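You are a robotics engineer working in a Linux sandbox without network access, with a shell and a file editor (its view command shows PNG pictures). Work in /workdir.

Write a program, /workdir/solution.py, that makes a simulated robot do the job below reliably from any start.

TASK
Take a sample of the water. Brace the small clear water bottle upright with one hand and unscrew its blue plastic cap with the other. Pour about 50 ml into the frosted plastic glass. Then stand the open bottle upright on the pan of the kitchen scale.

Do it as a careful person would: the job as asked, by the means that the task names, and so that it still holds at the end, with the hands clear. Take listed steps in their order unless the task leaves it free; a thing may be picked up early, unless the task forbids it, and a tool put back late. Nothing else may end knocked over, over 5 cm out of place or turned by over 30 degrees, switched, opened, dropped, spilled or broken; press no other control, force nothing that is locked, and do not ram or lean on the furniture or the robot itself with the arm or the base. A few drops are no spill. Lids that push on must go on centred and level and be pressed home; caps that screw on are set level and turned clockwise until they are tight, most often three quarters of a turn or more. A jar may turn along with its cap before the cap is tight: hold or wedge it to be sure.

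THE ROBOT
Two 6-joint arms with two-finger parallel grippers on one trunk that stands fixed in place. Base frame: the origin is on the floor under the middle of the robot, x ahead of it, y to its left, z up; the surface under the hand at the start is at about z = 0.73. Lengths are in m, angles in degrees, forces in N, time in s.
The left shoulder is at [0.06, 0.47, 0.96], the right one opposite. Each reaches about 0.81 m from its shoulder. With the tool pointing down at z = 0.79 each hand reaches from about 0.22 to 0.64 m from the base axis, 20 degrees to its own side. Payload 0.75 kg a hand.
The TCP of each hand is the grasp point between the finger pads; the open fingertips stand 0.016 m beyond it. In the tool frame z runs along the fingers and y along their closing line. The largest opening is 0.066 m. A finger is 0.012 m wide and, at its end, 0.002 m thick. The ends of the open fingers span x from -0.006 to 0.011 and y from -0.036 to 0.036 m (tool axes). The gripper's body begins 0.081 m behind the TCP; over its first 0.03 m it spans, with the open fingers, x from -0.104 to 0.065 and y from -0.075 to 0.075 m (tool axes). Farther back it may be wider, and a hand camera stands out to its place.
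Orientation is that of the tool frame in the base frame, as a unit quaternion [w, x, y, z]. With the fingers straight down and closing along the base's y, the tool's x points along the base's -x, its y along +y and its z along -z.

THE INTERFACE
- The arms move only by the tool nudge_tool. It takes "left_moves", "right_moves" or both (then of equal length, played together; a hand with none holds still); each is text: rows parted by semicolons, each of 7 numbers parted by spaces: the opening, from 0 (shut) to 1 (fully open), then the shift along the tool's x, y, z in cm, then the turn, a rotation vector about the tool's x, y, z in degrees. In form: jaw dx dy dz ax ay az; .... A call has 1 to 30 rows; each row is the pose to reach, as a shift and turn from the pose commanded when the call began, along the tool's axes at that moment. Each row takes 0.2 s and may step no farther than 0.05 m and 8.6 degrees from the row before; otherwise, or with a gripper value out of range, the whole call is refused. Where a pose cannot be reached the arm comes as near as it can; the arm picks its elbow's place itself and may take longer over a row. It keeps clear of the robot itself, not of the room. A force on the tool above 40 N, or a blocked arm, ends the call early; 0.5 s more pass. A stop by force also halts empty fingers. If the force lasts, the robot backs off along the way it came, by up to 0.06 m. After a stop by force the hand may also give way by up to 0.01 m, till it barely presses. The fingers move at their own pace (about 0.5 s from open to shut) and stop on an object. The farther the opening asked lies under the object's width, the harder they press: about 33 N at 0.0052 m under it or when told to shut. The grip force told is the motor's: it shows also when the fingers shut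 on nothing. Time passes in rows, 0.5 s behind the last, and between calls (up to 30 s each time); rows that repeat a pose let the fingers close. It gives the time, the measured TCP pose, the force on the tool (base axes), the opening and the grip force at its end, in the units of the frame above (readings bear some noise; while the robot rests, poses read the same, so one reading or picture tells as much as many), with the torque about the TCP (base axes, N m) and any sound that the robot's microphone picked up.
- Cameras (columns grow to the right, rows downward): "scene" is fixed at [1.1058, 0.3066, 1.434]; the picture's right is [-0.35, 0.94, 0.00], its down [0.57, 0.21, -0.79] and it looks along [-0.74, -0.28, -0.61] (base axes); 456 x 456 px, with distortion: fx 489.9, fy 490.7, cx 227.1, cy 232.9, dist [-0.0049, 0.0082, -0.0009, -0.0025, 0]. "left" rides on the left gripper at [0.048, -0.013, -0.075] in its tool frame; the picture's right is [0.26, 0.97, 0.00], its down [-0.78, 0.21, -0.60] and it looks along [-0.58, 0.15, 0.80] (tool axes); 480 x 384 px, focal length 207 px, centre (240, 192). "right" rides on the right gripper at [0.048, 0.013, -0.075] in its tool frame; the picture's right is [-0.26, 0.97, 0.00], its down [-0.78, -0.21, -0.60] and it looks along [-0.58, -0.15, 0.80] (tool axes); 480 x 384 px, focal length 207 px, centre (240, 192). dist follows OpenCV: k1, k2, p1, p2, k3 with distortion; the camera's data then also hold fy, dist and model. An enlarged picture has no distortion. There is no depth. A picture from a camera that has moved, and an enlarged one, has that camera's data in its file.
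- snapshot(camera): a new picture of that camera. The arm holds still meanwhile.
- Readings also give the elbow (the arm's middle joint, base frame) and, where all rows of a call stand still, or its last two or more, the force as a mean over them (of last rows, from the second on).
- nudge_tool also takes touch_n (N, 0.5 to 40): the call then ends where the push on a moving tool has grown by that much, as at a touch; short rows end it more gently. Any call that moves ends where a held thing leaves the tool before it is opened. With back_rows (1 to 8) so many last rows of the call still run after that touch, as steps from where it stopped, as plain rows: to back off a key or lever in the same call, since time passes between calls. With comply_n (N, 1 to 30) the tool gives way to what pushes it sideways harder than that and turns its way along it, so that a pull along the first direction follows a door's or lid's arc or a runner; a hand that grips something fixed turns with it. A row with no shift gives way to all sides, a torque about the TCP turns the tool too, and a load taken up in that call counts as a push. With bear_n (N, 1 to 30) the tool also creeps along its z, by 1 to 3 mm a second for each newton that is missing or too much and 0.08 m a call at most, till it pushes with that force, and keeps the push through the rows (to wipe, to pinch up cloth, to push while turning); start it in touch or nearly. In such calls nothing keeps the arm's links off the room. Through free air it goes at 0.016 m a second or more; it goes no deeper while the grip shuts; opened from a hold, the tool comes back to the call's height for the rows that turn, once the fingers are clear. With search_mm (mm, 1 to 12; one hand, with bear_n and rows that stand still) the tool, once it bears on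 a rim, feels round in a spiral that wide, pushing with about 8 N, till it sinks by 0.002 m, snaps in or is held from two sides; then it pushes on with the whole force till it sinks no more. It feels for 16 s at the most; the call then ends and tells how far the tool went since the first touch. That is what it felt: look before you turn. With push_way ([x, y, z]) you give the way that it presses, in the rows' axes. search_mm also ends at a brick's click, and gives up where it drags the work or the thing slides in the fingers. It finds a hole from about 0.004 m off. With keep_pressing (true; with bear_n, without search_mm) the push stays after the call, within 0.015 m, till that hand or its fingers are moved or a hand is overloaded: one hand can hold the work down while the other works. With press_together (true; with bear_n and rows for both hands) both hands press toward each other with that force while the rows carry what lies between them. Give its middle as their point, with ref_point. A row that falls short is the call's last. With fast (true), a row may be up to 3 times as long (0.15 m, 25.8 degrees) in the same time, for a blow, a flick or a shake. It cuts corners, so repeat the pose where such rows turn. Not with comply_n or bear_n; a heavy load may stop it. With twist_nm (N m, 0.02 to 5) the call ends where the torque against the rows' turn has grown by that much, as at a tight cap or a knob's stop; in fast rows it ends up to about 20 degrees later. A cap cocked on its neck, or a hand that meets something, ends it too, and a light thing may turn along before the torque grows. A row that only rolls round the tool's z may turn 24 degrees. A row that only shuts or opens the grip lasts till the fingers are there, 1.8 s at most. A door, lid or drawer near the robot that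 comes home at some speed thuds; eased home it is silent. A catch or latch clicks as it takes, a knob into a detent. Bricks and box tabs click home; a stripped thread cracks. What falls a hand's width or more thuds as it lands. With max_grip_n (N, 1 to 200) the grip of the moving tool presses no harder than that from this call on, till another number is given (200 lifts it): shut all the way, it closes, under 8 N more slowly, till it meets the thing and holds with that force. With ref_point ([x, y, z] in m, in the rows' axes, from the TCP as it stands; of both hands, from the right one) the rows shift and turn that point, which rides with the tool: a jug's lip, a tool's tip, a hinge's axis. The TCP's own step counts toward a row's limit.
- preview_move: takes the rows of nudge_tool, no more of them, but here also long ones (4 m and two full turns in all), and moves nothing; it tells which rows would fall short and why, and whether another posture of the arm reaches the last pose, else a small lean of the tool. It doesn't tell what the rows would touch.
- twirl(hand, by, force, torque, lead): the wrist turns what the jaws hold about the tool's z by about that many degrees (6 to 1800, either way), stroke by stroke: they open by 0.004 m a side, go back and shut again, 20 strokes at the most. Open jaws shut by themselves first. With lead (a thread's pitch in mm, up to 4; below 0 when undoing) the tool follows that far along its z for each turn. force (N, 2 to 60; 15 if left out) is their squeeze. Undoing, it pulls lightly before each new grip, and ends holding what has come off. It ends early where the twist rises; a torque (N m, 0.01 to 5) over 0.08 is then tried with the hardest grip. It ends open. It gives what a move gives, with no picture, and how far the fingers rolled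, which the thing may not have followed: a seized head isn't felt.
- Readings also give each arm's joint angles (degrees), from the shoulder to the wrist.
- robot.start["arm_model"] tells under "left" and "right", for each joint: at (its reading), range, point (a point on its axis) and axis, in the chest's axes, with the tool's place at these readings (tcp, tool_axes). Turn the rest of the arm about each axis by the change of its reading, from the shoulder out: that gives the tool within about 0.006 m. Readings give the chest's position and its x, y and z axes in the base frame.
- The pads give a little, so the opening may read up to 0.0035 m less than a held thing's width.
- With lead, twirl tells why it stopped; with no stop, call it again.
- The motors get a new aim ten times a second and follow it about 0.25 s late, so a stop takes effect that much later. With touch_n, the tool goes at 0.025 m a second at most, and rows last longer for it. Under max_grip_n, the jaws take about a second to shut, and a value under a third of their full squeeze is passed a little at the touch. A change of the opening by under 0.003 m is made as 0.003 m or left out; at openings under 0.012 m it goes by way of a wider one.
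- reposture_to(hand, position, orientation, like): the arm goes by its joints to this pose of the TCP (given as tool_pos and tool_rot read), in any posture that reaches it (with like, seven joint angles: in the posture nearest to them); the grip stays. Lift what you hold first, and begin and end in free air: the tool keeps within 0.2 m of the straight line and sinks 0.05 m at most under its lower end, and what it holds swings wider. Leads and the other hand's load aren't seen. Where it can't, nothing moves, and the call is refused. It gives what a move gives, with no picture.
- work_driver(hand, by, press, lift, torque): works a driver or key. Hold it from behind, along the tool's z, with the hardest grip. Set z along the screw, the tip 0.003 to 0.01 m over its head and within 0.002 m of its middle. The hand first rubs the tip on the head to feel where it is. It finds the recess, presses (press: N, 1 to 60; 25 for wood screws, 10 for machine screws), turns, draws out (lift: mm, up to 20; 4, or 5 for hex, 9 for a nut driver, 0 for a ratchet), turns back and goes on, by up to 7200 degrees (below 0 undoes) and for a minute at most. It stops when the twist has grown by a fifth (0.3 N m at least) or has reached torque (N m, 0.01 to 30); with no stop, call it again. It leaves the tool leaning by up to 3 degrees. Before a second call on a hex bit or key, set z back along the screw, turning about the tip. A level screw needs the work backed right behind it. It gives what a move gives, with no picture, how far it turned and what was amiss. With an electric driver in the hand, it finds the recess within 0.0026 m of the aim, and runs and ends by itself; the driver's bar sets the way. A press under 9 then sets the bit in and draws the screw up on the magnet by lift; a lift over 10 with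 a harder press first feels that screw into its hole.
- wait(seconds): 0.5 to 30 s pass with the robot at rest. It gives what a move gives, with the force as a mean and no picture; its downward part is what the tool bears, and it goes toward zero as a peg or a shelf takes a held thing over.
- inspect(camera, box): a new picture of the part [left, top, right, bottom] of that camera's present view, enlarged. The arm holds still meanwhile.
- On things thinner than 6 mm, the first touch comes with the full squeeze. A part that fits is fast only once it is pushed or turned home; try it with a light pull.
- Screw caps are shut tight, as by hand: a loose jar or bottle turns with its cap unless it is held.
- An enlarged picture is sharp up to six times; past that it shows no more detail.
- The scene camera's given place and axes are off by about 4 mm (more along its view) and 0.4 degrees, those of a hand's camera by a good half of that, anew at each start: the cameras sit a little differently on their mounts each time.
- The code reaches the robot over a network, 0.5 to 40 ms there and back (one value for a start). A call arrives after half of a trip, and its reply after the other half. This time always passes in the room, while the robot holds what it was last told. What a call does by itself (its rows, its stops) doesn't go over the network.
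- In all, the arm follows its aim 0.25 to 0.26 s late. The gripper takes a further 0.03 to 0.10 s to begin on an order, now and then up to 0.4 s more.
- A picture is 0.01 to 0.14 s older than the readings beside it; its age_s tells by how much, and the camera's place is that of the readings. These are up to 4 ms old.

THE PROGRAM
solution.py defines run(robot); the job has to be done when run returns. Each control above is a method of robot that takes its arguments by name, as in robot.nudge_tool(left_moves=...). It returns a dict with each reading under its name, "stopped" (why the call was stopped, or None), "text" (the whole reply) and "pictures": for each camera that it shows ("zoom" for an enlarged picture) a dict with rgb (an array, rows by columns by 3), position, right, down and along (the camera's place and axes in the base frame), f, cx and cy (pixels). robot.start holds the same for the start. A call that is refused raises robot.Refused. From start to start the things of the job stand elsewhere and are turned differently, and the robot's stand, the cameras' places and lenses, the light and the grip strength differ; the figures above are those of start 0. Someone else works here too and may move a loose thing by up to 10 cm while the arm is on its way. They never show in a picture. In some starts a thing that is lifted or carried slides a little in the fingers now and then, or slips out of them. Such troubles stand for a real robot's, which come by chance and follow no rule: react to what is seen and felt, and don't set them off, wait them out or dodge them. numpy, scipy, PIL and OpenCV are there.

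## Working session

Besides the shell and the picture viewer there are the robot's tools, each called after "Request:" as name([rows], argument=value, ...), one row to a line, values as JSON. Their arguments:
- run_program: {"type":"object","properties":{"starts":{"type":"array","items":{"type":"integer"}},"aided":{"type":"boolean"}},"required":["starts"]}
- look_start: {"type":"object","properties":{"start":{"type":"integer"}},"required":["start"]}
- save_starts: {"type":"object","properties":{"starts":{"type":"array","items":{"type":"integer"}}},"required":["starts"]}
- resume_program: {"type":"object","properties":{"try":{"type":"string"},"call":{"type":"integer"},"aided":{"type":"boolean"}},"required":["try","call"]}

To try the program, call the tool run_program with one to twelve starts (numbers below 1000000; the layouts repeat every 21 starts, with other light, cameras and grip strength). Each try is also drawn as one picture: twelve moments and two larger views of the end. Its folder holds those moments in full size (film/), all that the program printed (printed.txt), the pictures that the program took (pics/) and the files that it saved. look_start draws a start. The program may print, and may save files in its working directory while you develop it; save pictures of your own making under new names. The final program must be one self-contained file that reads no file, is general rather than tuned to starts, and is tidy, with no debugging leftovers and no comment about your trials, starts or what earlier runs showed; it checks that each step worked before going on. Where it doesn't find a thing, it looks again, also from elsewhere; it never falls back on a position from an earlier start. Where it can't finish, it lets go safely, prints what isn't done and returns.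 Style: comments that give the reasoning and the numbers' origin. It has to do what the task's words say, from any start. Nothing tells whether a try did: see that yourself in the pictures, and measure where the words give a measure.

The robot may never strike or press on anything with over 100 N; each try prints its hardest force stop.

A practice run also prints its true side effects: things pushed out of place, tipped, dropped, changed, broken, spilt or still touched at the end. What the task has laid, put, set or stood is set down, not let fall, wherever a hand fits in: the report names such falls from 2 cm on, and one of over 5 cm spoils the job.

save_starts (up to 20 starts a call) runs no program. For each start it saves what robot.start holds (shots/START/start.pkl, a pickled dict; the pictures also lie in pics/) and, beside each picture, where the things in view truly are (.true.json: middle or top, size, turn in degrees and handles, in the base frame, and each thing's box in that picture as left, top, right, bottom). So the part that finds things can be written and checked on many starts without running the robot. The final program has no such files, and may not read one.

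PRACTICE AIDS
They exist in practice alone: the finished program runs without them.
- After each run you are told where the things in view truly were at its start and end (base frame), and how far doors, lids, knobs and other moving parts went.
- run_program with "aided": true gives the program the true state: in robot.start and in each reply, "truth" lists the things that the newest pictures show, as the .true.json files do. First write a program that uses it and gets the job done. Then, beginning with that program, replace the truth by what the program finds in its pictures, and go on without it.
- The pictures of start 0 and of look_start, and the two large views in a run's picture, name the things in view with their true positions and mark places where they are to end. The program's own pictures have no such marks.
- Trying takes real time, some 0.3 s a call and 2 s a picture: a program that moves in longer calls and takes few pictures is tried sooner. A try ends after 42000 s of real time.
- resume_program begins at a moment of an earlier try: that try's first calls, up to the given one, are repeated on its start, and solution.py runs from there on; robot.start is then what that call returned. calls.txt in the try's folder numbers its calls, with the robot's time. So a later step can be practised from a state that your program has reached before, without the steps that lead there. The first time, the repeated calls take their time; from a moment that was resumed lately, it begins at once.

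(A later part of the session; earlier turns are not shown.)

Request:
run_program(starts=[7,1,26,0], aided=true)

```text
start 7: the program ran to its end; ended at 335 s after 267 calls; force stops 14, the hardest at 40 N; side effects: none; picture: runs/021_start7/film.png
truly, at the start (base frame, m): still water bottle middle [0.453, -0.029, 0.826], turned -159.0 degrees; frosted plastic glass middle [0.357, 0.0, 0.763], turned 53.0 degrees; kitchen scale pan top [0.61, 0.068, 0.748], turned 0.0 degrees; bottle cap middle [0.453, -0.029, 0.918], turned -159.0 degrees; wooden cube middle [0.555, 0.295, 0.75], turned -78.0 degrees; plastic spoon middle [0.267, -0.496, 0.785], turned -149.0 degrees; kitchen scale middle [0.61, 0.05, 0.739], turned 0.0 degrees; wooden cube middle [0.485, 0.41, 0.75], turned -49.0 degrees; wooden cube middle [0.585, 0.355, 0.75], turned -63.0 degrees; large plastic mug middle [0.251, -0.49, 0.773], turned 120.0 degrees
truly, at the end (base frame, m): still water bottle middle [0.336, -0.226, 0.826], turned -158.0 degrees; frosted plastic glass middle [0.357, 0.0, 0.763], turned 53.0 degrees; kitchen scale pan top [0.61, 0.068, 0.748], turned 0.0 degrees; steel nail middle [0.307, -0.714, 0.835], turned -97.0 degrees; steel nail middle [0.295, -0.803, 0.835], turned -97.0 degrees; steel nail middle [0.29, -0.85, 0.835], turned -97.0 degrees; steel nail middle [0.285, -0.897, 0.835], turned -97.0 degrees; polystyrene foam block middle [0.299, -0.802, 0.776], turned -97.0 degrees; plastic spoon middle [0.267, -0.496, 0.785], turned -149.0 degrees; large plastic mug middle [0.251, -0.49, 0.773], turned 120.0 degrees; measuring tape hook middle [0.46, -0.719, 0.747], slid to -0.0 (shut 0.0, open 0.045); bottle cap middle [0.511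, -0.288, 0.738], turned -25.0 degrees; tape measure middle [0.501, -0.729, 0.747], turned -143.0 degrees; kitchen scale middle [0.61, 0.05, 0.739], turned 0.0 degrees
truly, parts that move: measuring tape hook slides from 0 (shut) to 45 (open) mm: -0 at the start, -0 to -0 on the way, -0 at the end; kitchen scale tare button slides from 0 (shut) to 2 (open) mm: -0 at the start, -0 to -0 on the way, -0 at the end
taking the bottle anew: the left arm stopped: stopped in row 4 (left hand): the force on the tool passed its limit at 40 N (the readings are from after the stop); the commanded pose is now the measured one
taking the bottle anew: the left arm stopped: stopped in row 3 (left hand): the force on the tool passed its limit at 40 N (the readings are from after the stop); the commanded pose is now the measured one
taking the bottle anew: the left arm stopped: stopped in row 3 (left hand): the force on the tool passed its limit at 40 N (the readings are from after the stop); the commanded pose is now the measured one
taking the bottle anew: the left arm stopped: stopped in row 6 (left hand): the force on the tool passed its limit at 40 N (the readings are from after the stop); the commanded pose is now the measured one
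giving up: the bottle keeps slipping. Not done: pouring the sample, standing the bottle on the scale

start 1: the program ran to its end; ended at 252 s after 238 calls; force stops 0; side effects: none; picture: runs/021_start1/film.png
truly, at the start (base frame, m): still water bottle middle [0.576, -0.134, 0.826], turned -165.0 degrees; frosted plastic glass middle [0.492, 0.242, 0.763], turned -125.0 degrees; kitchen scale pan top [0.66, 0.118, 0.748], turned 0.0 degrees; steel nail middle [0.353, -0.707, 0.835], turned -97.0 degrees; steel nail middle [0.345, -0.753, 0.835], turned -97.0 degrees; steel nail middle [0.358, -0.663, 0.835], turned -97.0 degrees; steel nail middle [0.341, -0.8, 0.835], turned -97.0 degrees; steel nail middle [0.335, -0.847, 0.835], turned -97.0 degrees; polystyrene foam block middle [0.35, -0.752, 0.776], turned -97.0 degrees; measuring tape hook middle [0.511, -0.669, 0.747], slid to -0.0 (shut 0.0, open 0.045); tape lock slider middle [0.519, -0.697, 0.747], slid to 0.0 (shut 0.0, open 0.007); tape measure middle [0.551, -0.678, 0.747], turned -143.0 degrees; plastic spoon middle [0.317, -0.446, 0.785], turned -149.0 degrees; large plastic mug middle [0.301, -0.439, 0.773], turned 120.0 degrees; wrist strap middle [0.593, -0.75, 0.736]; yellow tape marker middle [0.559, -0.872, 0.73], turned -101.0 degrees
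truly, at the end (base frame, m): still water bottle middle [0.658, 0.123, 0.844], turned -90.0 degrees; frosted plastic glass middle [0.492, 0.242, 0.763], turned -125.0 degrees; kitchen scale pan top [0.66, 0.118, 0.748], turned 0.0 degrees; plastic spoon middle [0.317, -0.446, 0.785], turned -149.0 degrees; large plastic mug middle [0.301, -0.439, 0.773], turned 120.0 degrees; kitchen scale middle [0.66, 0.1, 0.739], turned 0.0 degrees; steel nail middle [0.358, -0.663, 0.835], turned -97.0 degrees; wooden cube middle [0.605, 0.345, 0.75], turned -78.0 degrees; kitchen scale tare button middle [0.715, 0.014, 0.749], slid to -0.0 (shut 0.0, open 0.002); wooden cube middle [0.73, 0.262, 0.75], turned -82.0 degrees; steel nail middle [0.353, -0.707, 0.835], turned -97.0 degrees; bottle cap middle [0.538, -0.309, 0.738], turned -19.0 degrees; wooden cube middle [0.635, 0.405, 0.75], turned -63.0 degrees; wooden cube middle [0.535, 0.46, 0.75], turned -49.0 degrees; polystyrene foam block middle [0.35, -0.752, 0.776], turned -97.0 degrees; tape lock slider middle [0.519, -0.697, 0.747], slid to 0.0 (shut 0.0, open 0.007)
truly, parts that move: measuring tape hook slides from 0 (shut) to 45 (open) mm: -0 at the start, -0 to -0 on the way, -0 at the end; tape lock slider slides from 0 (shut) to 7 (open) mm: 0 at the start, 0 to 0 on the way, 0 at the end; kitchen scale tare button slides from 0 (shut) to 2 (open) mm: -0 at the start, -0 to -0 on the way, -0 at the end
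poured 78 ml
done

start 26: the program ran to its end; ended at 207 s after 156 calls; force stops 0; side effects: none; picture: runs/021_start26/film.png
truly, at the start (base frame, m): still water bottle middle [0.523, -0.162, 0.826], turned -37.0 degrees; frosted plastic glass middle [0.394, 0.16, 0.763], turned 140.0 degrees; kitchen scale pan top [0.66, 0.118, 0.748], turned 0.0 degrees; steel nail middle [0.345, -0.753, 0.835], turned -97.0 degrees; steel nail middle [0.353, -0.708, 0.835], turned -97.0 degrees; steel nail middle [0.34, -0.8, 0.835], turned -97.0 degrees; steel nail middle [0.335, -0.847, 0.835], turned -97.0 degrees; polystyrene foam block middle [0.349, -0.752, 0.776], turned -97.0 degrees; measuring tape hook middle [0.51, -0.669, 0.747], slid to -0.0 (shut 0.0, open 0.045); tape lock slider middle [0.519, -0.698, 0.747], slid to 0.0 (shut 0.0, open 0.007); tape measure middle [0.551, -0.679, 0.747], turned -143.0 degrees; plastic spoon middle [0.317, -0.446, 0.785], turned -149.0 degrees; bottle cap middle [0.523, -0.162, 0.918], turned -37.0 degrees; large plastic mug middle [0.301, -0.44, 0.773], turned 120.0 degrees; wrist strap middle [0.592, -0.75, 0.736]; yellow tape marker middle [0.558, -0.873, 0.73], turned -101.0 degrees
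truly, at the end (base frame, m): still water bottle middle [0.45, -0.126, 0.826], turned -28.0 degrees; frosted plastic glass middle [0.394, 0.16, 0.763], turned 140.0 degrees; kitchen scale pan top [0.66, 0.118, 0.748], turned 0.0 degrees; steel nail middle [0.345, -0.753, 0.835], turned -97.0 degrees; steel nail middle [0.353, -0.708, 0.835], turned -97.0 degrees; steel nail middle [0.357, -0.664, 0.835], turned -97.0 degrees; polystyrene foam block middle [0.349, -0.752, 0.776], turned -97.0 degrees; plastic spoon middle [0.317, -0.446, 0.785], turned -149.0 degrees; kitchen scale middle [0.66, 0.1, 0.739], turned 0.0 degrees; large plastic mug middle [0.301, -0.44, 0.773], turned 120.0 degrees; bottle cap middle [0.452, -0.332, 0.738], turned 120.0 degrees; measuring tape hook middle [0.51, -0.669, 0.747], slid to -0.0 (shut 0.0, open 0.045); tape lock slider middle [0.519, -0.698, 0.747], slid to 0.0 (shut 0.0, open 0.007)
truly, parts that move: measuring tape hook slides from 0 (shut) to 45 (open) mm: -0 at the start, -0 to -0 on the way, -0 at the end; tape lock slider slides from 0 (shut) to 7 (open) mm: 0 at the start, 0 to 0 on the way, 0 at the end; kitchen scale tare button slides from 0 (shut) to 2 (open) mm: -0 at the start, -0 to -0 on the way, -0 at the end
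giving up: the hands cannot pour and watch where the glass stands. Not done: pouring the sample, standing the bottle on the scale

start 0: the program ran to its end; ended at 259 s after 246 calls; force stops 0; side effects: none; picture: runs/021_start0/film.png
truly, at the start (base frame, m): still water bottle middle [0.479, -0.165, 0.826], turned -103.0 degrees; frosted plastic glass middle [0.501, 0.269, 0.763], turned -34.0 degrees; kitchen scale pan top [0.66, 0.118, 0.748], turned 0.0 degrees; bottle cap middle [0.479, -0.165, 0.918], turned -103.0 degrees; plastic spoon middle [0.317, -0.446, 0.785], turned -149.0 degrees; large plastic mug middle [0.301, -0.44, 0.773], turned 120.0 degrees; kitchen scale middle [0.66, 0.1, 0.739], turned 0.0 degrees; wooden cube middle [0.605, 0.345, 0.75], turned -78.0 degrees
truly, at the end (base frame, m): still water bottle middle [0.66, 0.116, 0.844], turned -58.0 degrees; frosted plastic glass middle [0.501, 0.269, 0.763], turned -34.0 degrees; kitchen scale pan top [0.66, 0.118, 0.748], turned 0.0 degrees; plastic spoon middle [0.317, -0.446, 0.785], turned -149.0 degrees; large plastic mug middle [0.301, -0.44, 0.773], turned 120.0 degrees; kitchen scale middle [0.66, 0.1, 0.739], turned 0.0 degrees; steel nail middle [0.357, -0.664, 0.835], turned -97.0 degrees; wooden cube middle [0.605, 0.345, 0.75], turned -78.0 degrees; wooden cube middle [0.73, 0.262, 0.75], turned -82.0 degrees; steel nail middle [0.353, -0.708, 0.835], turned -97.0 degrees; kitchen scale tare button middle [0.715, 0.014, 0.749], slid to -0.0 (shut 0.0, open 0.002); bottle cap middle [0.532, -0.315, 0.738], turned 40.0 degrees; wooden cube middle [0.635, 0.405, 0.75], turned -63.0 degrees; wooden cube middle [0.535, 0.46, 0.75], turned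 -49.0 degrees; polystyrene foam block middle [0.349, -0.752, 0.776], turned -97.0 degrees; tape lock slider middle [0.519, -0.698, 0.747], slid to 0.0 (shut 0.0, open 0.007)
truly, parts that move: kitchen scale tare button slides from 0 (shut) to 2 (open) mm: -0 at the start, -0 to -0 on the way, -0 at the end; measuring tape hook slides from 0 (shut) to 45 (open) mm: -0 at the start, -0 to -0 on the way, -0 at the end; tape lock slider slides from 0 (shut) to 7 (open) mm: 0 at the start, 0 to 0 on the way, 0 at the end
poured 49 ml
done
```

```bash
cd /workdir && ls runs/021_start7 && grep -v "stops so far" runs/021_start7/log.txt | sed -n '/>> pour/,$p' | cut -c1-260 | head -70
```

```text
calls.txt
film
film.png
log.txt
pics
plays.pkl
printed.txt
solution.py
views.pkl
#161 t=221.1 >> pour
#161 t=221.1 >> lift
HELD # 162 gap 0.0522 marks 580 change [ 0.2 -0.1] [ 0.8 -0.2] true-believed in tool [ 0.2  0.7 -4. ] tilt 0 believed 0.7
#163 t=222.5   l.move at [ 321. -204.  843.] off [ -3.3   3.3 -30.1] dq [ 0.1  2.3 -0.  -0.6  0.4  0.4] sag [ 0.1 -3.2 -0.6  0.2 -0.2 -0. ] gap 0.0522 F [10.9, -25.3, -22.1] q [ 65.  59.  68. -31. -30.  24.]
#165 t=224.2   l.swing at [ 322. -204.  843.] off [ 0. -0.  0.] dq [-0.   0.  -0.  -0.1 -0.1  0.1] sag [ 0.1 -3.2 -0.6  0.2 -0.2 -0. ] gap 0.0522 F [2.8, -6.3, -11.5] q [ 65.  59.  68. -31. -30.  24.]
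#168 t=227.2   l.swing at [ 323. -204.  845.] off [ 0.3 -0.1 -0.3] dq [ 0.   0.  -0.   0.3  0.2 -0.2] sag [-0.  -4.6 -0.6  0.  -0.4  0. ] gap 0.0522 F [9.1, -19.7, -18.9] q [ 65.  59.  68. -30. -30.  24.]
#170 t=229.0   l.swing at [ 322. -204.  845.] off [0.4 0.2 0.1] dq [ 0.  -0.1  0.1  0.3  0.2 -0.2] sag [-0.  -4.6 -0.6  0.  -0.4  0. ] gap 0.0522 F [9.4, -20.4, -20.2] q [ 65.  59.  68. -31. -30.  24.]
   RAISE settle the left arm stopped: stopped in row 4 (left hand): the force on the tool passed its limit at 40 N (the readings are from after the stop); the commanded pose is now the measured one
#171 t=230.1 >> put_back
HELD # 172 gap 0.0522 marks 580 change [-0.3  0.1] [-1.5 -0. ] true-believed in tool [ 1.2  0.9 -4.5] tilt 1 believed 0.4
#172 t=230.2 >> set_down [ 0.3246 -0.2019  0.73  ] -78.49066612781806
#173 t=231.0   l.swing at [ 322. -204.  846.] off [0.3 0.  0.2] dq [ 0.  -0.   0.   0.3  0.1 -0.3] sag [-0.  -4.6 -0.6  0.  -0.4  0. ] gap 0.0522 F [4.2, -8.4, -17.5] q [ 65.  59.  68. -31. -30.  24.]
#174 t=232.3   l.move at [ 328. -212.  865.] off [ 2.2 -4.1 28.5] dq [ 0.  -2.2 -0.1  0.2 -0.  -0.3] sag [-0.  -4.6 -0.6  0.  -0.4  0. ] gap 0.0522 F [-5.1, 13.3, 1.1] q [ 65.  59.  66. -30. -30.  23.]
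#175 t=234.0   l.release at [ 328. -212.  866.] off [ 2.5 -4.7 29.5] dq [ 0.  -2.1 -0.3  0.3 -0.1 -0.3] sag [-0.  -4.6 -0.6  0.  -0.4  0. ] gap 0.0661 F [-3.1, 9.8, 2.1] q [ 65.  59.  66. -30. -30.  23.]
#176 t=237.1   l.move at [ 310. -125.  874.] off [ 2.4 -6.1 32.7] dq [ 0.1 -2.8 -0.4 -0.2  0.2  0.3] sag [-0.  -2.4 -0.3  0.2 -0.5 -0.2] gap 0.0661 F [7.2, -16.8, -11.2] q [ 62.  45.  95. -25. -44.  14.]
#176 t=237.1 << set_down None bottle [0.328, -0.205, 0.826] -162.0 0 @ 237.1
#176 t=237.1 << put_back None bottle [0.328, -0.205, 0.826] -162.0 0 @ 237.1
#176 t=237.1 >> close_on_bottle [ 0.3246 -0.2019  0.73  ] -78.49066612781806
#177 t=238.3   l.move at [ 308. -121.  849.] off [ 0.8 -2.  14.3] dq [ 0.1 -1.3  0.2  0.4 -0.1 -0.3] sag [-0.1 -1.3 -0.4 -0.1 -0.4  0. ] gap 0.0661 F [0.3, -0.7, 5.7] q [ 62.  48.  95. -24. -46.  13.]
#179 t=240.1   l.settle at [ 308. -118.  834.] off [-0.   1.2 -1.1] dq [-0.  -0.   0.3  0.2  0.  -0.1] sag [-0.1 -1.2 -0.5 -0.2 -0.4  0.1] gap 0.0661 F [1.7, -3.0, 2.2] q [ 62.  49.  95. -24. -46.  13.]
LABEL 180 [ 2.9 -4.   0.4] in cam [ 1.7 -1.2  4.5] 0.73
#181 t=241.2   l.move at [ 319. -151.  836.] off [2.2 0.8 1. ] dq [-0.3  0.1 -0.  -0.1 -0.5 -0.1] sag [ 0.1 -1.3 -0.4 -0.1 -0.   0.2] gap 0.0661 F [-7.9, 15.9, 7.1] q [ 63.  53.  85. -26. -41.  16.]
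#182 t=242.2   l.settle at [ 317. -152.  834.] off [ 0.5  0.2 -1.2] dq [-0.   0.1 -0.1 -0.   0.3  0.1] sag [ 0.1 -1.3 -0.4 -0.  -0.3  0.1] gap 0.0661 F [-5.4, 13.3, 6.7] q [ 63.  53.  85. -25. -40.  16.]
LABEL 183 [ 0.9 -3.8  0.6] in cam [-0.2 -1.2  3.7] 0.62
#184 t=243.1   l.move at [ 318. -161.  835.] off [-0.1 -0.1  0.3] dq [-0.1 -0.1 -0.1 -0.7  0.3  0.5] sag [ 0.1 -1.2 -0.4  0.5 -0.5 -0.3] gap 0.0661 F [-7.5, 16.5, 7.7] q [ 63.  54.  82. -27. -39.  18.]
#190 t=248.6   l.settle at [ 316. -162.  836.] off [-2.8 -1.2  0.7] dq [ 0.2  0.1 -0.  -0.4 -0.4 -0.1] sag [ 0.1 -1.6 -0.4  0.4 -0.1  0. ] gap 0.0661 F [-3.0, 3.6, -4.2] q [ 64.  54.  82. -26. -40.  17.]
#191 t=251.3   l.move at [ 330. -214.  838.] off [1.  0.3 2.8] dq [-0.1 -0.3  0.1 -0.  -0.2  0.3] sag [ 0.1 -1.4 -0.5  0.4  0.1 -0.2] gap 0.0661 F [-9.5, 21.5, 8.2] q [ 65.  63.  63. -31. -29.  25.]
#192 t=253.8   l.grip at [ 330. -215.  838.] off [ 0.3 -0.8  3.1] dq [ 0.  -0.2 -0.1  0.1  0.1  0. ] sag [ 0.1 -1.4 -0.5  0.4  0.1 -0.2] gap 0.0525 F [-7.5, 19.3, 8.4] q [ 65.  63.  62. -31. -29.  24.]
#193 t=253.9 << close_on_bottle True bottle [0.329, -0.206, 0.826] -162.0 0 @ 253.8
HELD # 194 gap 0.0525 marks 544 change [0. 0.] [ 0. -0.] true-believed in tool [ 0.6  1.3 -3.4] tilt 0 believed 0.0
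#195 t=255.3   l.move at [ 328. -211.  838.] off [ -2.    4.2 -29.7] dq [ 0.1  2.1  0.2  0.1  0.4 -0.1] sag [ 0.1 -3.1 -0.6  0.3 -0.2 -0.1] gap 0.0525 F [11.7, -27.5, -21.2] q [ 65.  61.  64. -33. -26.  27.]
#198 t=258.0   l.swing at [ 328. -212.  842.] off [ 0.3 -0.2  0.4] dq [ 0.1  0.  -0.   0.7  0.  -0.7] sag [ 0.1 -4.6 -0.7  0.7 -0.6 -0.4] gap 0.0525 F [5.2, -9.2, -18.1] q [ 65.  61.  64. -32. -27.  25.]
#200 t=259.9   l.swing at [ 327. -213.  843.] off [1.2 0.  0.5] dq [ 0.   0.  -0.1  0.7  0.1 -0.5] sag [ 0.1 -4.6 -0.7  0.7 -0.6 -0.4] gap 0.0525 F [5.9, -13.7, -16.4] q [ 65.  61.  64. -32. -27.  26.]
   RAISE settle the left arm stopped: stopped in row 3 (left hand): the force on the tool passed its limit at 40 N (the readings are from after the stop); the commanded pose is now the measured one
#201 t=260.9 >> put_back
HELD # 202 gap 0.0525 marks 544 change [-0.2  0.1] [-1.4  0.3] true-believed in tool [ 1.2  0.9 -3.6] tilt 1 believed 0.5
#202 t=261.0 >> set_down [ 0.3285 -0.2097  0.73  ] -78.49066612781806
#203 t=261.8   l.swing at [ 327. -213.  843.] off [ 0.4 -0.1  0.1] dq [ 0.   0.1 -0.   0.6 -0.1 -0.4] sag [ 0.1 -4.6 -0.7  0.7 -0.6 -0.4] gap 0.0525 F [8.1, -16.2, -20.9] q [ 65.  61.  64. -32. -27.  25.]
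#204 t=263.3   l.move at [ 329. -220.  862.] off [-0.9 -4.7 30.3] dq [ 0.2 -2.5  0.3  0.3 -0.2 -0.3] sag [ 0.1 -4.6 -0.7  0.7 -0.6 -0.4] gap 0.0525 F [-6.4, 14.3, 3.4] q [ 65.  61.  62. -32. -28.  26.]
#205 t=265.0   l.release at [ 329. -222.  867.] off [-0.3 -6.2 35.2] dq [ 0.2 -2.5 -0.2  0.5 -0.5 -0.3] sag [ 0.1 -4.6 -0.7  0.7 -0.6 -0.4] gap 0.0661 F [-2.1, 4.4, 1.7] q [ 65.  61.  62. -32. -28.  26.]
#206 t=268.2   l.move at [ 314. -135.  871.] off [ 2.  -7.7 33.8] dq [ 0.3 -2.5 -0.6  0.7 -0.4 -0.3] sag [-0.1 -2.7 -0.2  0.1 -0.3 -0.2] gap 0.0661 F [8.5, -16.5, -10.2] q [ 63.  47.  92. -25. -43.  15.]
#206 t=268.2 << set_down None bottle [0.328, -0.212, 0.826] -161.0 1 @ 268.2
#206 t=268.2 << put_back None bottle [0.328, -0.212, 0.826] -161.0 1 @ 268.2
#206 t=268.2 >> close_on_bottle [ 0.3285 -0.2097  0.73  ] -78.49066612781806
#207 t=269.4   l.move at [ 313. -128.  851.] off [ 1.5 -1.4 16.4] dq [-0.1 -1.5  0.3  0.2 -0.5 -0.4] sag [-0.  -1.5 -0.5 -0.1  0.1  0.2] gap 0.0661 F [1.2, -4.1, 4.2] q [ 62.  49.  93. -24. -45.  14.]
#209 t=271.2   l.settle at [ 312. -127.  835.] off [ 0.9 -0.4 -0.1] dq [-0.1  0.  -0.2 -0.2  0.3  0.2] sag [-0.  -1.1 -0.4 -0.  -0.4 -0. ] gap 0.0661 F [-6.7, 13.9, 8.3] q [ 62.  50.  92. -25. -45.  15.]
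LABEL 210 [ 2.2 -4.6  0.6] in cam [ 0.9 -1.5  4.9] 0.71
#211 t=272.3   l.move at [ 319. -160.  834.] off [-0.5 -0.  -1.3] dq [-0.   0.3 -0.1 -0.2 -0.5 -0. ] sag [ 0.  -1.3 -0.3  0.2 -0.   0. ] gap 0.0661 F [-7.0, 15.8, 6.7] q [ 63.  55.  82. -26. -40.  17.]
#211 t=272.3   l.settle at [ 319. -160.  834.] off [-0.5 -0.  -1.3] dq [-0.   0.3 -0.1 -0.2 -0.5 -0. ] sag [ 0.  -1.3 -0.3  0.2 -0.   0. ] gap 0.0661 F [-7.0, 15.8, 6.7] q [ 63.  55.  82. -26. -40.  17.]
LABEL 212 [-0.6 -2.1  0.5] in cam [-1.2 -0.7  1.8] 0.6
#213 t=273.3   l.move at [ 320. -167.  834.] off [-0.5  0.7 -1.2] dq [-0.1 -0.   0.2 -0.5  0.1  0.2] sag [ 0.1 -1.3 -0.5  0.5 -0.1 -0.2] gap 0.0661 F [-5.9, 13.7, 6.4] q [ 64.  55.  80. -27. -38.  18.]
#217 t=276.9   l.settle at [ 320. -168.  834.] off [-0.1 -0.1 -0.8] dq [ 0.1  0.2 -0.   0.4 -0.2 -0.5] sag [-0.2 -1.5 -0.1 -0.2 -0.1  0.3] gap 0.0661 F [4.5, -10.2, -8.3] q [ 64.  55.  80. -26. -38.  17.]
#218 t=279.6   l.move at [ 332. -220.  834.] off [ 1.3  1.5 -0.9] dq [-0.2 -0.2  0.3 -0.6  0.2  0.7] sag [-0.  -1.4 -0.3  0.3 -0.3 -0.3] gap 0.0661 F [-8.9, 22.7, 8.6] q [ 65.  64.  60. -33. -27.  27.]
#219 t=282.4   l.grip at [ 330. -221.  834.] off [-1.   0.3 -1. ] dq [-0.  -0.1  0.1 -1.   0.1  0.8] sag [-0.  -1.4 -0.3  0.3 -0.3 -0.3] gap 0.0528 F [-6.7, 18.1, 7.2] q [ 65.  64.  60. -33. -27.  27.]
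#220 t=282.5 << close_on_bottle True bottle [0.329, -0.214, 0.826] -161.0 0 @ 282.4
HELD # 221 gap 0.0528 marks 566 change [ 0.1 -0. ] [ 0.1 -0. ] true-believed in tool [ 0.4 -0.6 -2.5] tilt 0 believed 0.1
#222 t=283.6   l.move at [ 327. -217.  834.] off [ -2.8   3.9 -29.6] dq [ 0.1  2.2  0.1 -0.2  0.2 -0.2] sag [-0.  -3.1 -0.4  0.4 -0.5 -0.1] gap 0.0528 F [9.3, -21.7, -18.9] q [ 65.  63.  62. -36. -25.  29.]
#224 t=285.3   l.swing at [ 328. -216.  835.] off [0.3 0.  0.2] dq [ 0.  -0.  -0.   0.2  0.1 -0. ] sag [-0.  -3.1 -0.4  0.4 -0.5 -0.1] gap 0.0528 F [3.9, -9.1, -10.5] q [ 65.  63.  62. -35. -26.  29.]
#227 t=288.3   l.swing at [ 329. -217.  838.] off [ 0.7  0.1 -0. ] dq [-0.   0.  -0.   0.4  0.  -0.3] sag [-0.  -4.6 -0.2  1.  -0.5 -0.7] gap 0.0528 F [11.3, -29.7, -20.0] q [ 65.  62.  62. -35. -25.  29.]
#229 t=290.0   l.swing at [ 328. -216.  835.] off [-0.   0.  -0.1] dq [ 0.  -0.   0.   0.3  0.1  0. ] sag [-0.  -4.6 -0.2  1.  -0.5 -0.7] gap 0.0528 F [9.1, -21.8, -21.2] q [ 65.  62.  62. -35. -25.  28.]
   RAISE settle the left arm stopped: stopped in row 3 (left hand): the force on the tool passed its limit at 40 N (the readings are from after the stop); the commanded pose is now the measured one
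#230 t=291.0 >> put_back
HELD # 231 gap 0.0528 marks 566 change [-0.1 -0.2] [-1.6 -0.1] true-believed in tool [ 0.8 -0.4 -2.8] tilt 1 believed 0.8
#231 t=291.1 >> set_down [ 0.3301 -0.2164  0.73  ] -78.49066612781806
#232 t=291.9   l.swing at [ 329. -216.  835.] off [0.1 0.  0. ] dq [-0.  0. -0. -0.  0.  0.] sag [-0.  -4.6 -0.2  1.  -0.5 -0.7] gap 0.0528 F [8.5, -19.6, -19.8] q [ 65.  62.  62. -34. -25.  28.]
#233 t=293.2   l.move at [ 334. -224.  856.] off [ 3.7 -2.3 27.9] dq [-0.1 -2.4  0.5  1.1 -0.  -0.8] sag [-0.  -4.6 -0.2  1.  -0.5 -0.7] gap 0.0528 F [-8.5, 19.6, 4.9] q [ 65.  62.  60. -33. -25.  27.]
#234 t=294.9   l.release at [ 333. -225.  859.] off [ 3.1 -3.8 30.9] dq [-0.1 -2.4  0.  -0.1 -0.2  0.3] sag [-0.  -4.6 -0.2  1.  -0.5 -0.7] gap 0.0658 F [-4.4, 12.1, 3.9] q [ 65.  62.  59. -34. -26.  28.]
#235 t=298.0   l.move at [ 315. -137.  864.] off [ 2.9 -3.9 30.8] dq [ 0.  -2.8  0.2  0.7 -0.2 -0.3] sag [-0.  -2.4 -0.3  0.4 -0.3 -0.4] gap 0.0658 F [8.0, -17.0, -10.5] q [ 63.  48.  91. -25. -42.  15.]
#235 t=298.0 << set_down None bottle [0.335, -0.219, 0.826] -158.0 0 @ 298.0
#235 t=298.0 << put_back None bottle [0.335, -0.219, 0.826] -158.0 0 @ 298.0
```

```bash
cd /workdir && grep -v "stops so far" runs/021_start1/log.txt | sed -n '/>> pour/,$p' | cut -c1-240 | head -130
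```

```text
#129 t=172.2 >> pour
#129 t=172.2 >> lift
HELD # 130 gap 0.0512 marks 411 change [ 0.5 -1.5] [0.8 2.4] true-believed in tool [-0.5 -1.4 -1.3] tilt 0 believed 0.4
#131 t=173.7   l.move at [ 449. -129.  852.] off [ -3.8   1.4 -18.7] dq [ 0.1  1.4  0.2 -0.3 -0.1  0.1] sag [-0.1 -2.5 -0.6  0.1 -0.3 -0. ] gap 0.0512 F [11.6, -15.6, -15.4] q [ 51.  57.  72. -24. -30.  22.]
#133 t=175.5   l.settle at [ 453. -130.  869.] off [ 0.5  0.3 -2. ] dq [-0.   0.2 -0.1  0.   0.1 -0.2] sag [-0.  -2.8 -0.7 -0.1 -0.4  0.1] gap 0.0512 F [0.1, 2.2, -10.9] q [ 51.  56.  71. -24. -30.  22.]
HELD # 134 gap 0.0512 marks 411 change [ 0.6 -1.5] [0.2 2.5] true-believed in tool [-0.9 -0.9 -1.2] tilt 1 believed 0.4
#135 t=177.4   l.move at [ 453. -130.  942.] off [-1.   0.3  0.9] dq [-0.1 -0.2  0.2 -0.7 -0.3  0.3] sag [-0.  -2.7 -0.9  0.5 -0.1 -0.1] gap 0.0512 F [-1.3, 0.8, -11.8] q [ 51.  47.  73. -33. -23.  31.]
#135 t=177.4   l.settle at [ 453. -130.  942.] off [-1.   0.3  0.9] dq [-0.1 -0.2  0.2 -0.7 -0.3  0.3] sag [-0.  -2.7 -0.9  0.5 -0.1 -0.1] gap 0.0512 F [-1.3, 0.8, -11.8] q [ 51.  47.  73. -33. -23.  31.]
HELD # 136 gap 0.0512 marks 411 change [ 0.4 -1.5] [-0.1  2.4] true-believed in tool [ 0.3 -1.5 -1.5] tilt 1 believed 0.4
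#136 t=177.5 << lift None bottle [0.448, -0.122, 0.927] -152.0 1 @ 177.4
#137 t=177.7 sight scene glass True  miss 0.4 err [1.9 0.9 0.4]
#137 t=177.7 >> plan_pour
#137 t=178.4 << plan_pour (Plan(toward=np.float64(-93.62200351214759), azimuth=np.float64(-15.622003512147593), floor=0.033), array([1.0171, 0.7424, 0.8005, 0.0173, 1.0442, 1.4415])) bottle [0.448, -0.122, 0.927] -152.0 1 @ 177.6
#138 t=184.9   l.move at [509. 315. 952.] off [ 2.9 -0.7 11.7] dq [ 0.1 -1.2 -0.6  0.4  0.5  0. ] sag [-0.1 -1.7 -0.4  0.1 -0.6 -0.1] gap 0.0512 F [12.2, -5.0, -11.3] q [ 19.  13. 137.  12. -50.  -4.]
#139 t=189.2   r.glide at [403.  80. 968.] off [-1.5 -1.1 -8.2] dq [-0.1  0.3  0.6  0.6  0.  -0.4] sag [ 0.1 -1.  -0.9 -0.2  0.2  0.2] gap 0.0655 F [-15.1, -25.3, -4.6] q [58. 43. 46.  2. 60. 82.]
#143 t=192.9   r.settle at [403.  82. 976.] off [-0.9  0.8 -0.3] dq [ 0.1  0.2 -0.3  0.1  0.2 -0.1] sag [-0.  -2.2 -0.   0.1 -0.5 -0.1] gap 0.0655 F [16.8, 26.5, 3.5] q [58. 43. 46.  1. 60. 83.]
#144 t=193.1 sight right glass True  miss 0.8 err [1.7 1.4 0.5]
HELD # 145 gap 0.0512 marks 411 change [ 0.5 -1.5] [-0.1  2.5] true-believed in tool [ 0.   0.4 -4.4] tilt 2 believed 1.4
#146 t=195.6   l.move at [507. 319. 870.] off [1.  1.5 4.3] dq [-0.1 -0.5  0.   0.3 -0.1  0.3] sag [-0.  -1.3 -0.4 -0.1 -0.5 -0.4] gap 0.051 F [-7.0, 5.5, 5.3] q [ 25.  26. 135.  28. -56. -49.]
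#147 t=196.5   l.settle at [507. 317. 868.] off [ 0.5 -1.1  1.9] dq [ 0.  -0.1 -0.1 -0.2 -0.1 -0.2] sag [-0.  -1.2 -0.4  0.1 -0.5 -0.2] gap 0.051 F [-6.2, 3.0, 5.4] q [ 25.  26. 135.  27. -56. -49.]
GAUGE #149 t=196.59 tilt 40.2 V 0.0 run 0 fit 0.0 flow 0.0
HELD # 150 gap 0.051 marks 411 change [ 2.3 -2.5] [-2.1  2.9] true-believed in tool [ 1.8  0.6 -3.9] tilt 40 believed 39.9
GAUGE #152 t=197.45 tilt 41.9 V 0.0 run 0 fit 0.0 flow 0.0
GAUGE #154 t=198.24 tilt 43.8 V 0.0 run 0 fit 0.0 flow 0.0
HELD # 155 gap 0.0503 marks 411 change [ 3.6 -4.1] [-6.3  6.3] true-believed in tool [ 2.4  1.  -4.1] tilt 43 believed 43.0
GAUGE #157 t=199.15 tilt 46.3 V 0.0 run 0 fit 0.0 flow 0.0
GAUGE #159 t=199.85 tilt 47.8 V 0.0 run 0 fit 0.0 flow 0.0
HELD # 160 gap 0.0503 marks 411 change [ 3.6 -3.9] [-6.3  6.3] true-believed in tool [ 3.3  0.9 -3.9] tilt 48 believed 47.8
GAUGE #162 t=200.75 tilt 49.5 V 0.0 run 0 fit 0.0 flow 0.0
GAUGE #164 t=201.54 tilt 52.3 V 0.0 run 0 fit 0.0 flow 0.0
HELD # 165 gap 0.0503 marks 411 change [ 3.4 -4. ] [-6.9  6.3] true-believed in tool [ 3.8  0.8 -3.8] tilt 52 believed 52.1
GAUGE #167 t=202.45 tilt 53.9 V 0.0 run 0 fit 0.0 flow 0.0
GAUGE #169 t=203.15 tilt 55.8 V 0.0 run 0 fit 0.0 flow 0.0
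HELD # 170 gap 0.0503 marks 411 change [ 3.6 -3.9] [-6.3  6.3] true-believed in tool [ 3.   0.1 -3.8] tilt 56 believed 56.0
GAUGE #172 t=204.04 tilt 58.1 V 0.0 run 0 fit 0.0 flow 0.0
GAUGE #174 t=205.05 tilt 60.4 V 0.0 run 0 fit 0.0 flow 0.0
HELD # 175 gap 0.0503 marks 411 change [ 3.5 -3.8] [-6.4  6.3] true-believed in tool [ 3.9  0.4 -3.7] tilt 61 believed 60.4
GAUGE #177 t=205.94 tilt 62.0 V 0.0 run 0 fit 0.0 flow 0.0
GAUGE #179 t=206.64 tilt 63.7 V 0.0 run 0 fit 0.0 flow 0.0
HELD # 180 gap 0.0503 marks 411 change [ 3.5 -4. ] [-6.6  6.3] true-believed in tool [ 3.7 -0.2 -3.6] tilt 64 believed 63.7
GAUGE #182 t=207.54 tilt 66.0 V 0.0 run 0 fit 0.0 flow 0.0
GAUGE #184 t=208.35 tilt 68.0 V 0.0 run 0 fit 0.0 flow 0.0
HELD # 185 gap 0.0503 marks 411 change [ 3.5 -4.1] [-6.6  6.4] true-believed in tool [ 4.   0.3 -3. ] tilt 68 believed 68.0
GAUGE #187 t=209.25 tilt 70.0 V 0.0 run 0 fit 0.0 flow 0.0
GAUGE #189 t=209.95 tilt 71.8 V 0.0 run 0 fit 0.0 flow 0.0
HELD # 190 gap 0.0503 marks 411 change [ 3.5 -4.1] [-6.6  6.3] true-believed in tool [ 3.1 -0.4 -3.2] tilt 72 believed 71.8
GAUGE #192 t=210.85 tilt 74.4 V 0.0 run 0 fit 0.0 flow 0.0
GAUGE #194 t=211.65 tilt 75.9 V 0.0 run 0 fit 0.0 flow 0.0
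HELD # 195 gap 0.0503 marks 411 change [ 3.7 -4. ] [-6.2  6.3] true-believed in tool [ 3.8 -0.2 -3.1] tilt 76 believed 76.0
GAUGE #197 t=212.44 tilt 78.1 V 0.0 run 0 fit 0.0 flow 0.0
GAUGE #199 t=213.25 tilt 80.1 V 0.0 run 0 fit 0.0 flow 0.0
HELD # 200 gap 0.0503 marks 411 change [ 3.5 -4.1] [-6.6  6.3] true-believed in tool [ 3.2 -0.1 -2.9] tilt 80 believed 80.0
GAUGE #202 t=214.15 tilt 81.8 V 0.0 run 0 fit 0.0 flow 0.0
GAUGE #204 t=214.95 tilt 83.9 V 0.0 run 0 fit 0.0 flow 0.0
HELD # 205 gap 0.0503 marks 411 change [ 3.8 -4. ] [-6.   6.3] true-believed in tool [ 3.1 -0.2 -2.9] tilt 84 believed 84.0
GAUGE #207 t=215.74 tilt 86.4 V 0.0 run 0 fit 0.0 flow 0.0
GAUGE #209 t=216.55 tilt 88.1 V 17.2 run 0 fit 17.2 flow 0.0
HELD # 210 gap 0.0503 marks 411 change [ 3.5 -4.2] [-6.6  6.4] true-believed in tool [ 3.7 -0.8 -2.9] tilt 88 believed 88.0
GAUGE #212 t=217.34 tilt 89.9 V 40.7 run 0 fit 40.7 flow 0.0
GAUGE #214 t=218.14 tilt 91.0 V 58.7 run 0 fit 58.7 flow 0.0
REST 77.9 [76.9 77.9 77.9] after [58.7  0. ] lag 191.46 tilt 91.0
#220 t=224.7   l.move at [509. 316. 941.] off [-1.2  0.5 -0.3] dq [-0.1 -0.2  0.2 -0.3  0.1  0.3] sag [-0.  -1.4 -0.1 -0.3 -0.5  0.3] gap 0.0503 F [10.7, -5.6, -10.5] q [ 19.  10. 135.  12. -38.  -5.]
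#221 t=226.0   r.move at [ 405.   81. 1036.] off [1.2 0.  6.2] dq [-0.1 -0.3 -0.4  0.1 -0.2 -0.4] sag [ 0.1 -1.9  0.3  0.  -0.4  0.2] gap 0.0655 F [-15.4, -24.1, -10.1] q [58. 46. 28.  1. 73. 83.]
#222 t=230.6   r.glide at [ 352. -418. 1054.] off [-3.6  0.   3.8] dq [ 0.2 -1.5  0.8 -0.1 -0.5  0.4] sag [-0.  -0.7 -0.4  0.1  0.1 -0.1] gap 0.0655 F [13.0, 3.5, 4.2] q [ 11. -14. 106.  -2.  84.   0.]
#222 t=230.6 << pour None bottle [0.493, 0.321, 0.924] -96.0 2 @ 230.6
#222 t=230.6 >> stand_on_scale
#222 t=230.6 >> lift
HELD # 223 gap 0.0503 marks 411 change [ 3.4 -4.2] [-6.9  6.3] true-believed in tool [ 2.8  0.7 -3.1] tilt 2 believed 0.1
#223 t=230.7 << lift None bottle [0.493, 0.321, 0.924] -96.0 2 @ 230.6
#223 t=230.7 >> locate scale (<<run_path>.Arm object at 0x7f96768d4f50>,)
#224 t=231.2 sight scene scale True  miss 0.9 err [ 1.5  0.6 -0. ]
#224 t=231.2 << locate None bottle [0.493, 0.321, 0.924] -96.0 2 @ 230.7
#225 t=235.4   l.move at [674. 119. 934.] off [-0.1  2.8 -7.1] dq [-0.3  0.2  0.5 -0.1  0.3  0.1] sag [ 0.2 -1.6 -0.5 -0.2 -0.7  0.2] gap 0.0503 F [-14.7, 11.3, 3.1] q [ 35.  47.  69.  81. -25. -68.]
HELD # 226 gap 0.0503 marks 411 change [ 3.6 -4.1] [-6.3  6.3] true-believed in tool [ 3.3  4.2 -1.2] tilt 3 believed 1.3
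#227 t=236.1 sight scene scale True  miss 1.1 err [ 0.8  1.3 -0. ]
#227 t=236.1 >> set_down [0.6608 0.1193 0.748 ] -10.287112941247504
#228 t=237.6   l.move at [673. 117. 885.] off [0.3 0.1 0. ] dq [-0.1  0.   0.1 -0.7  0.   0.7] sag [ 0.2 -1.6 -0.6  0.3 -0.8 -0.4] gap 0.0503 F [4.8, -1.5, 3.2] q [ 35.  52.  70.  67. -28. -52.]
#232 t=241.3   l.settle at [672. 116. 884.] off [-0.6 -0.9 -1.3] dq [ 0.   0.1  0.  -0.2  0.1  0.1] sag [ 0.2 -1.8 -0.5  0.7 -0.7 -1. ] gap 0.0503 F [13.9, -8.3, -8.5] q [ 35.  52.  70.  67. -28. -53.]
#233 t=243.7   l.move at [673. 117. 862.] off [ 0.2 -0.5  8.4] dq [ 0.3 -0.6 -0.1  1.1 -0.8 -1.3] sag [ 0.2 -1.8 -0.5  0.7 -0.7 -1. ] gap 0.0503 F [-14.4, 9.9, 7.8] q [ 35.  55.  69.  64. -30. -49.]
#234 t=245.4   l.release at [673. 116. 862.] off [ 0.2 -0.7  8. ] dq [ 0.2 -0.5 -0.1  0.8 -0.7 -0.8] sag [ 0.2 -1.8 -0.5  0.7 -0.7 -1. ] gap 0.066 F [-11.9, 7.8, 5.4] q [ 35.  55.  69.  64. -30. -48.]
#235 t=248.5   l.move at [585. 134. 861.] off [0.5 0.8 1.9] dq [ 0.  -0.  -0.   0.1 -0.6 -0.3] sag [ 0.2 -1.8 -0.5  0.7 -0.2 -0.7] gap 0.066 F [13.2, -8.6, -9.5] q [ 40.  43.  95.  54. -41. -33.]
#235 t=248.5 << set_down None bottle [0.658, 0.123, 0.844] -90.0 0 @ 248.5
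#236 t=249.4   l.move at [579. 132. 859.] off [ 1.4 -2.   6.4] dq [ 0.3 -0.4 -0.6  1.3  0.1 -1.2] sag [-0.1 -1.5 -0.  -0.4 -0.3  0.2] gap 0.066 F [3.5, -2.5, 5.0] q [ 41.  45.  96.  49. -49. -27.]
LABEL 237 [-5.3 -0.3  2.2] in cam [-1.5  4.  -3.8] 0.69
#238 t=251.8   l.move at [ 537.  144. 1028.] off [-1.5  2.1 -2. ] dq [-0.  -0.1  0.7 -0.6 -0.4  0.7] sag [-0.  -1.4 -0.6  0.1  0.  -0.3] gap 0.066 F [1.2, -0.4, -8.2] q [ 44.  19. 105.  68. -39. -50.]
#238 t=251.8 << stand_on_scale None bottle [0.658, 0.123, 0.844] -90.0 0 @ 251.8
```

```bash
cd /workdir && ls runs/021_start1/pics | tail -45; sed -n 195,220p runs/021_start1/calls.txt | cut -c1-150
```

```text
216_left.png
218_zoom.json
218_zoom.png
220_zoom.json
220_zoom.png
221_left.json
221_left.png
223_zoom.json
223_zoom.png
225_zoom.json
225_zoom.png
226_left.json
226_left.png
228_zoom.json
228_zoom.png
230_zoom.json
230_zoom.png
231_left.json
231_left.png
233_zoom.json
233_zoom.png
235_zoom.json
235_zoom.png
236_left.json
236_left.png
239_zoom.json
239_zoom.png
241_zoom.json
241_zoom.png
243_zoom.json
243_zoom.png
244_zoom.json
244_zoom.png
245_zoom.json
245_zoom.png
251_left.json
251_left.png
252_zoom.json
252_zoom.png
254_left.json
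254_left.png
255_zoom.json
255_zoom.png
266_left.json
266_left.png
195 211.7 s snapshot
196 212.4 s nudge_tool
197 212.5 s inspect
198 213.2 s nudge_tool
199 213.2 s inspect
200 213.3 s snapshot
201 214.1 s nudge_tool
202 214.1 s inspect
203 214.9 s nudge_tool
204 214.9 s inspect
205 214.9 s snapshot
206 215.7 s nudge_tool
207 215.7 s inspect
208 216.5 s nudge_tool
209 216.5 s inspect
210 216.5 s snapshot
211 217.3 s nudge_tool
212 217.4 s inspect
213 218.1 s nudge_tool
214 218.1 s inspect
215 219.1 s nudge_tool
216 219.9 s inspect
217 220.2 s inspect
218 220.4 s inspect
219 221.9 s nudge_tool
220 224.7 s nudge_tool
```

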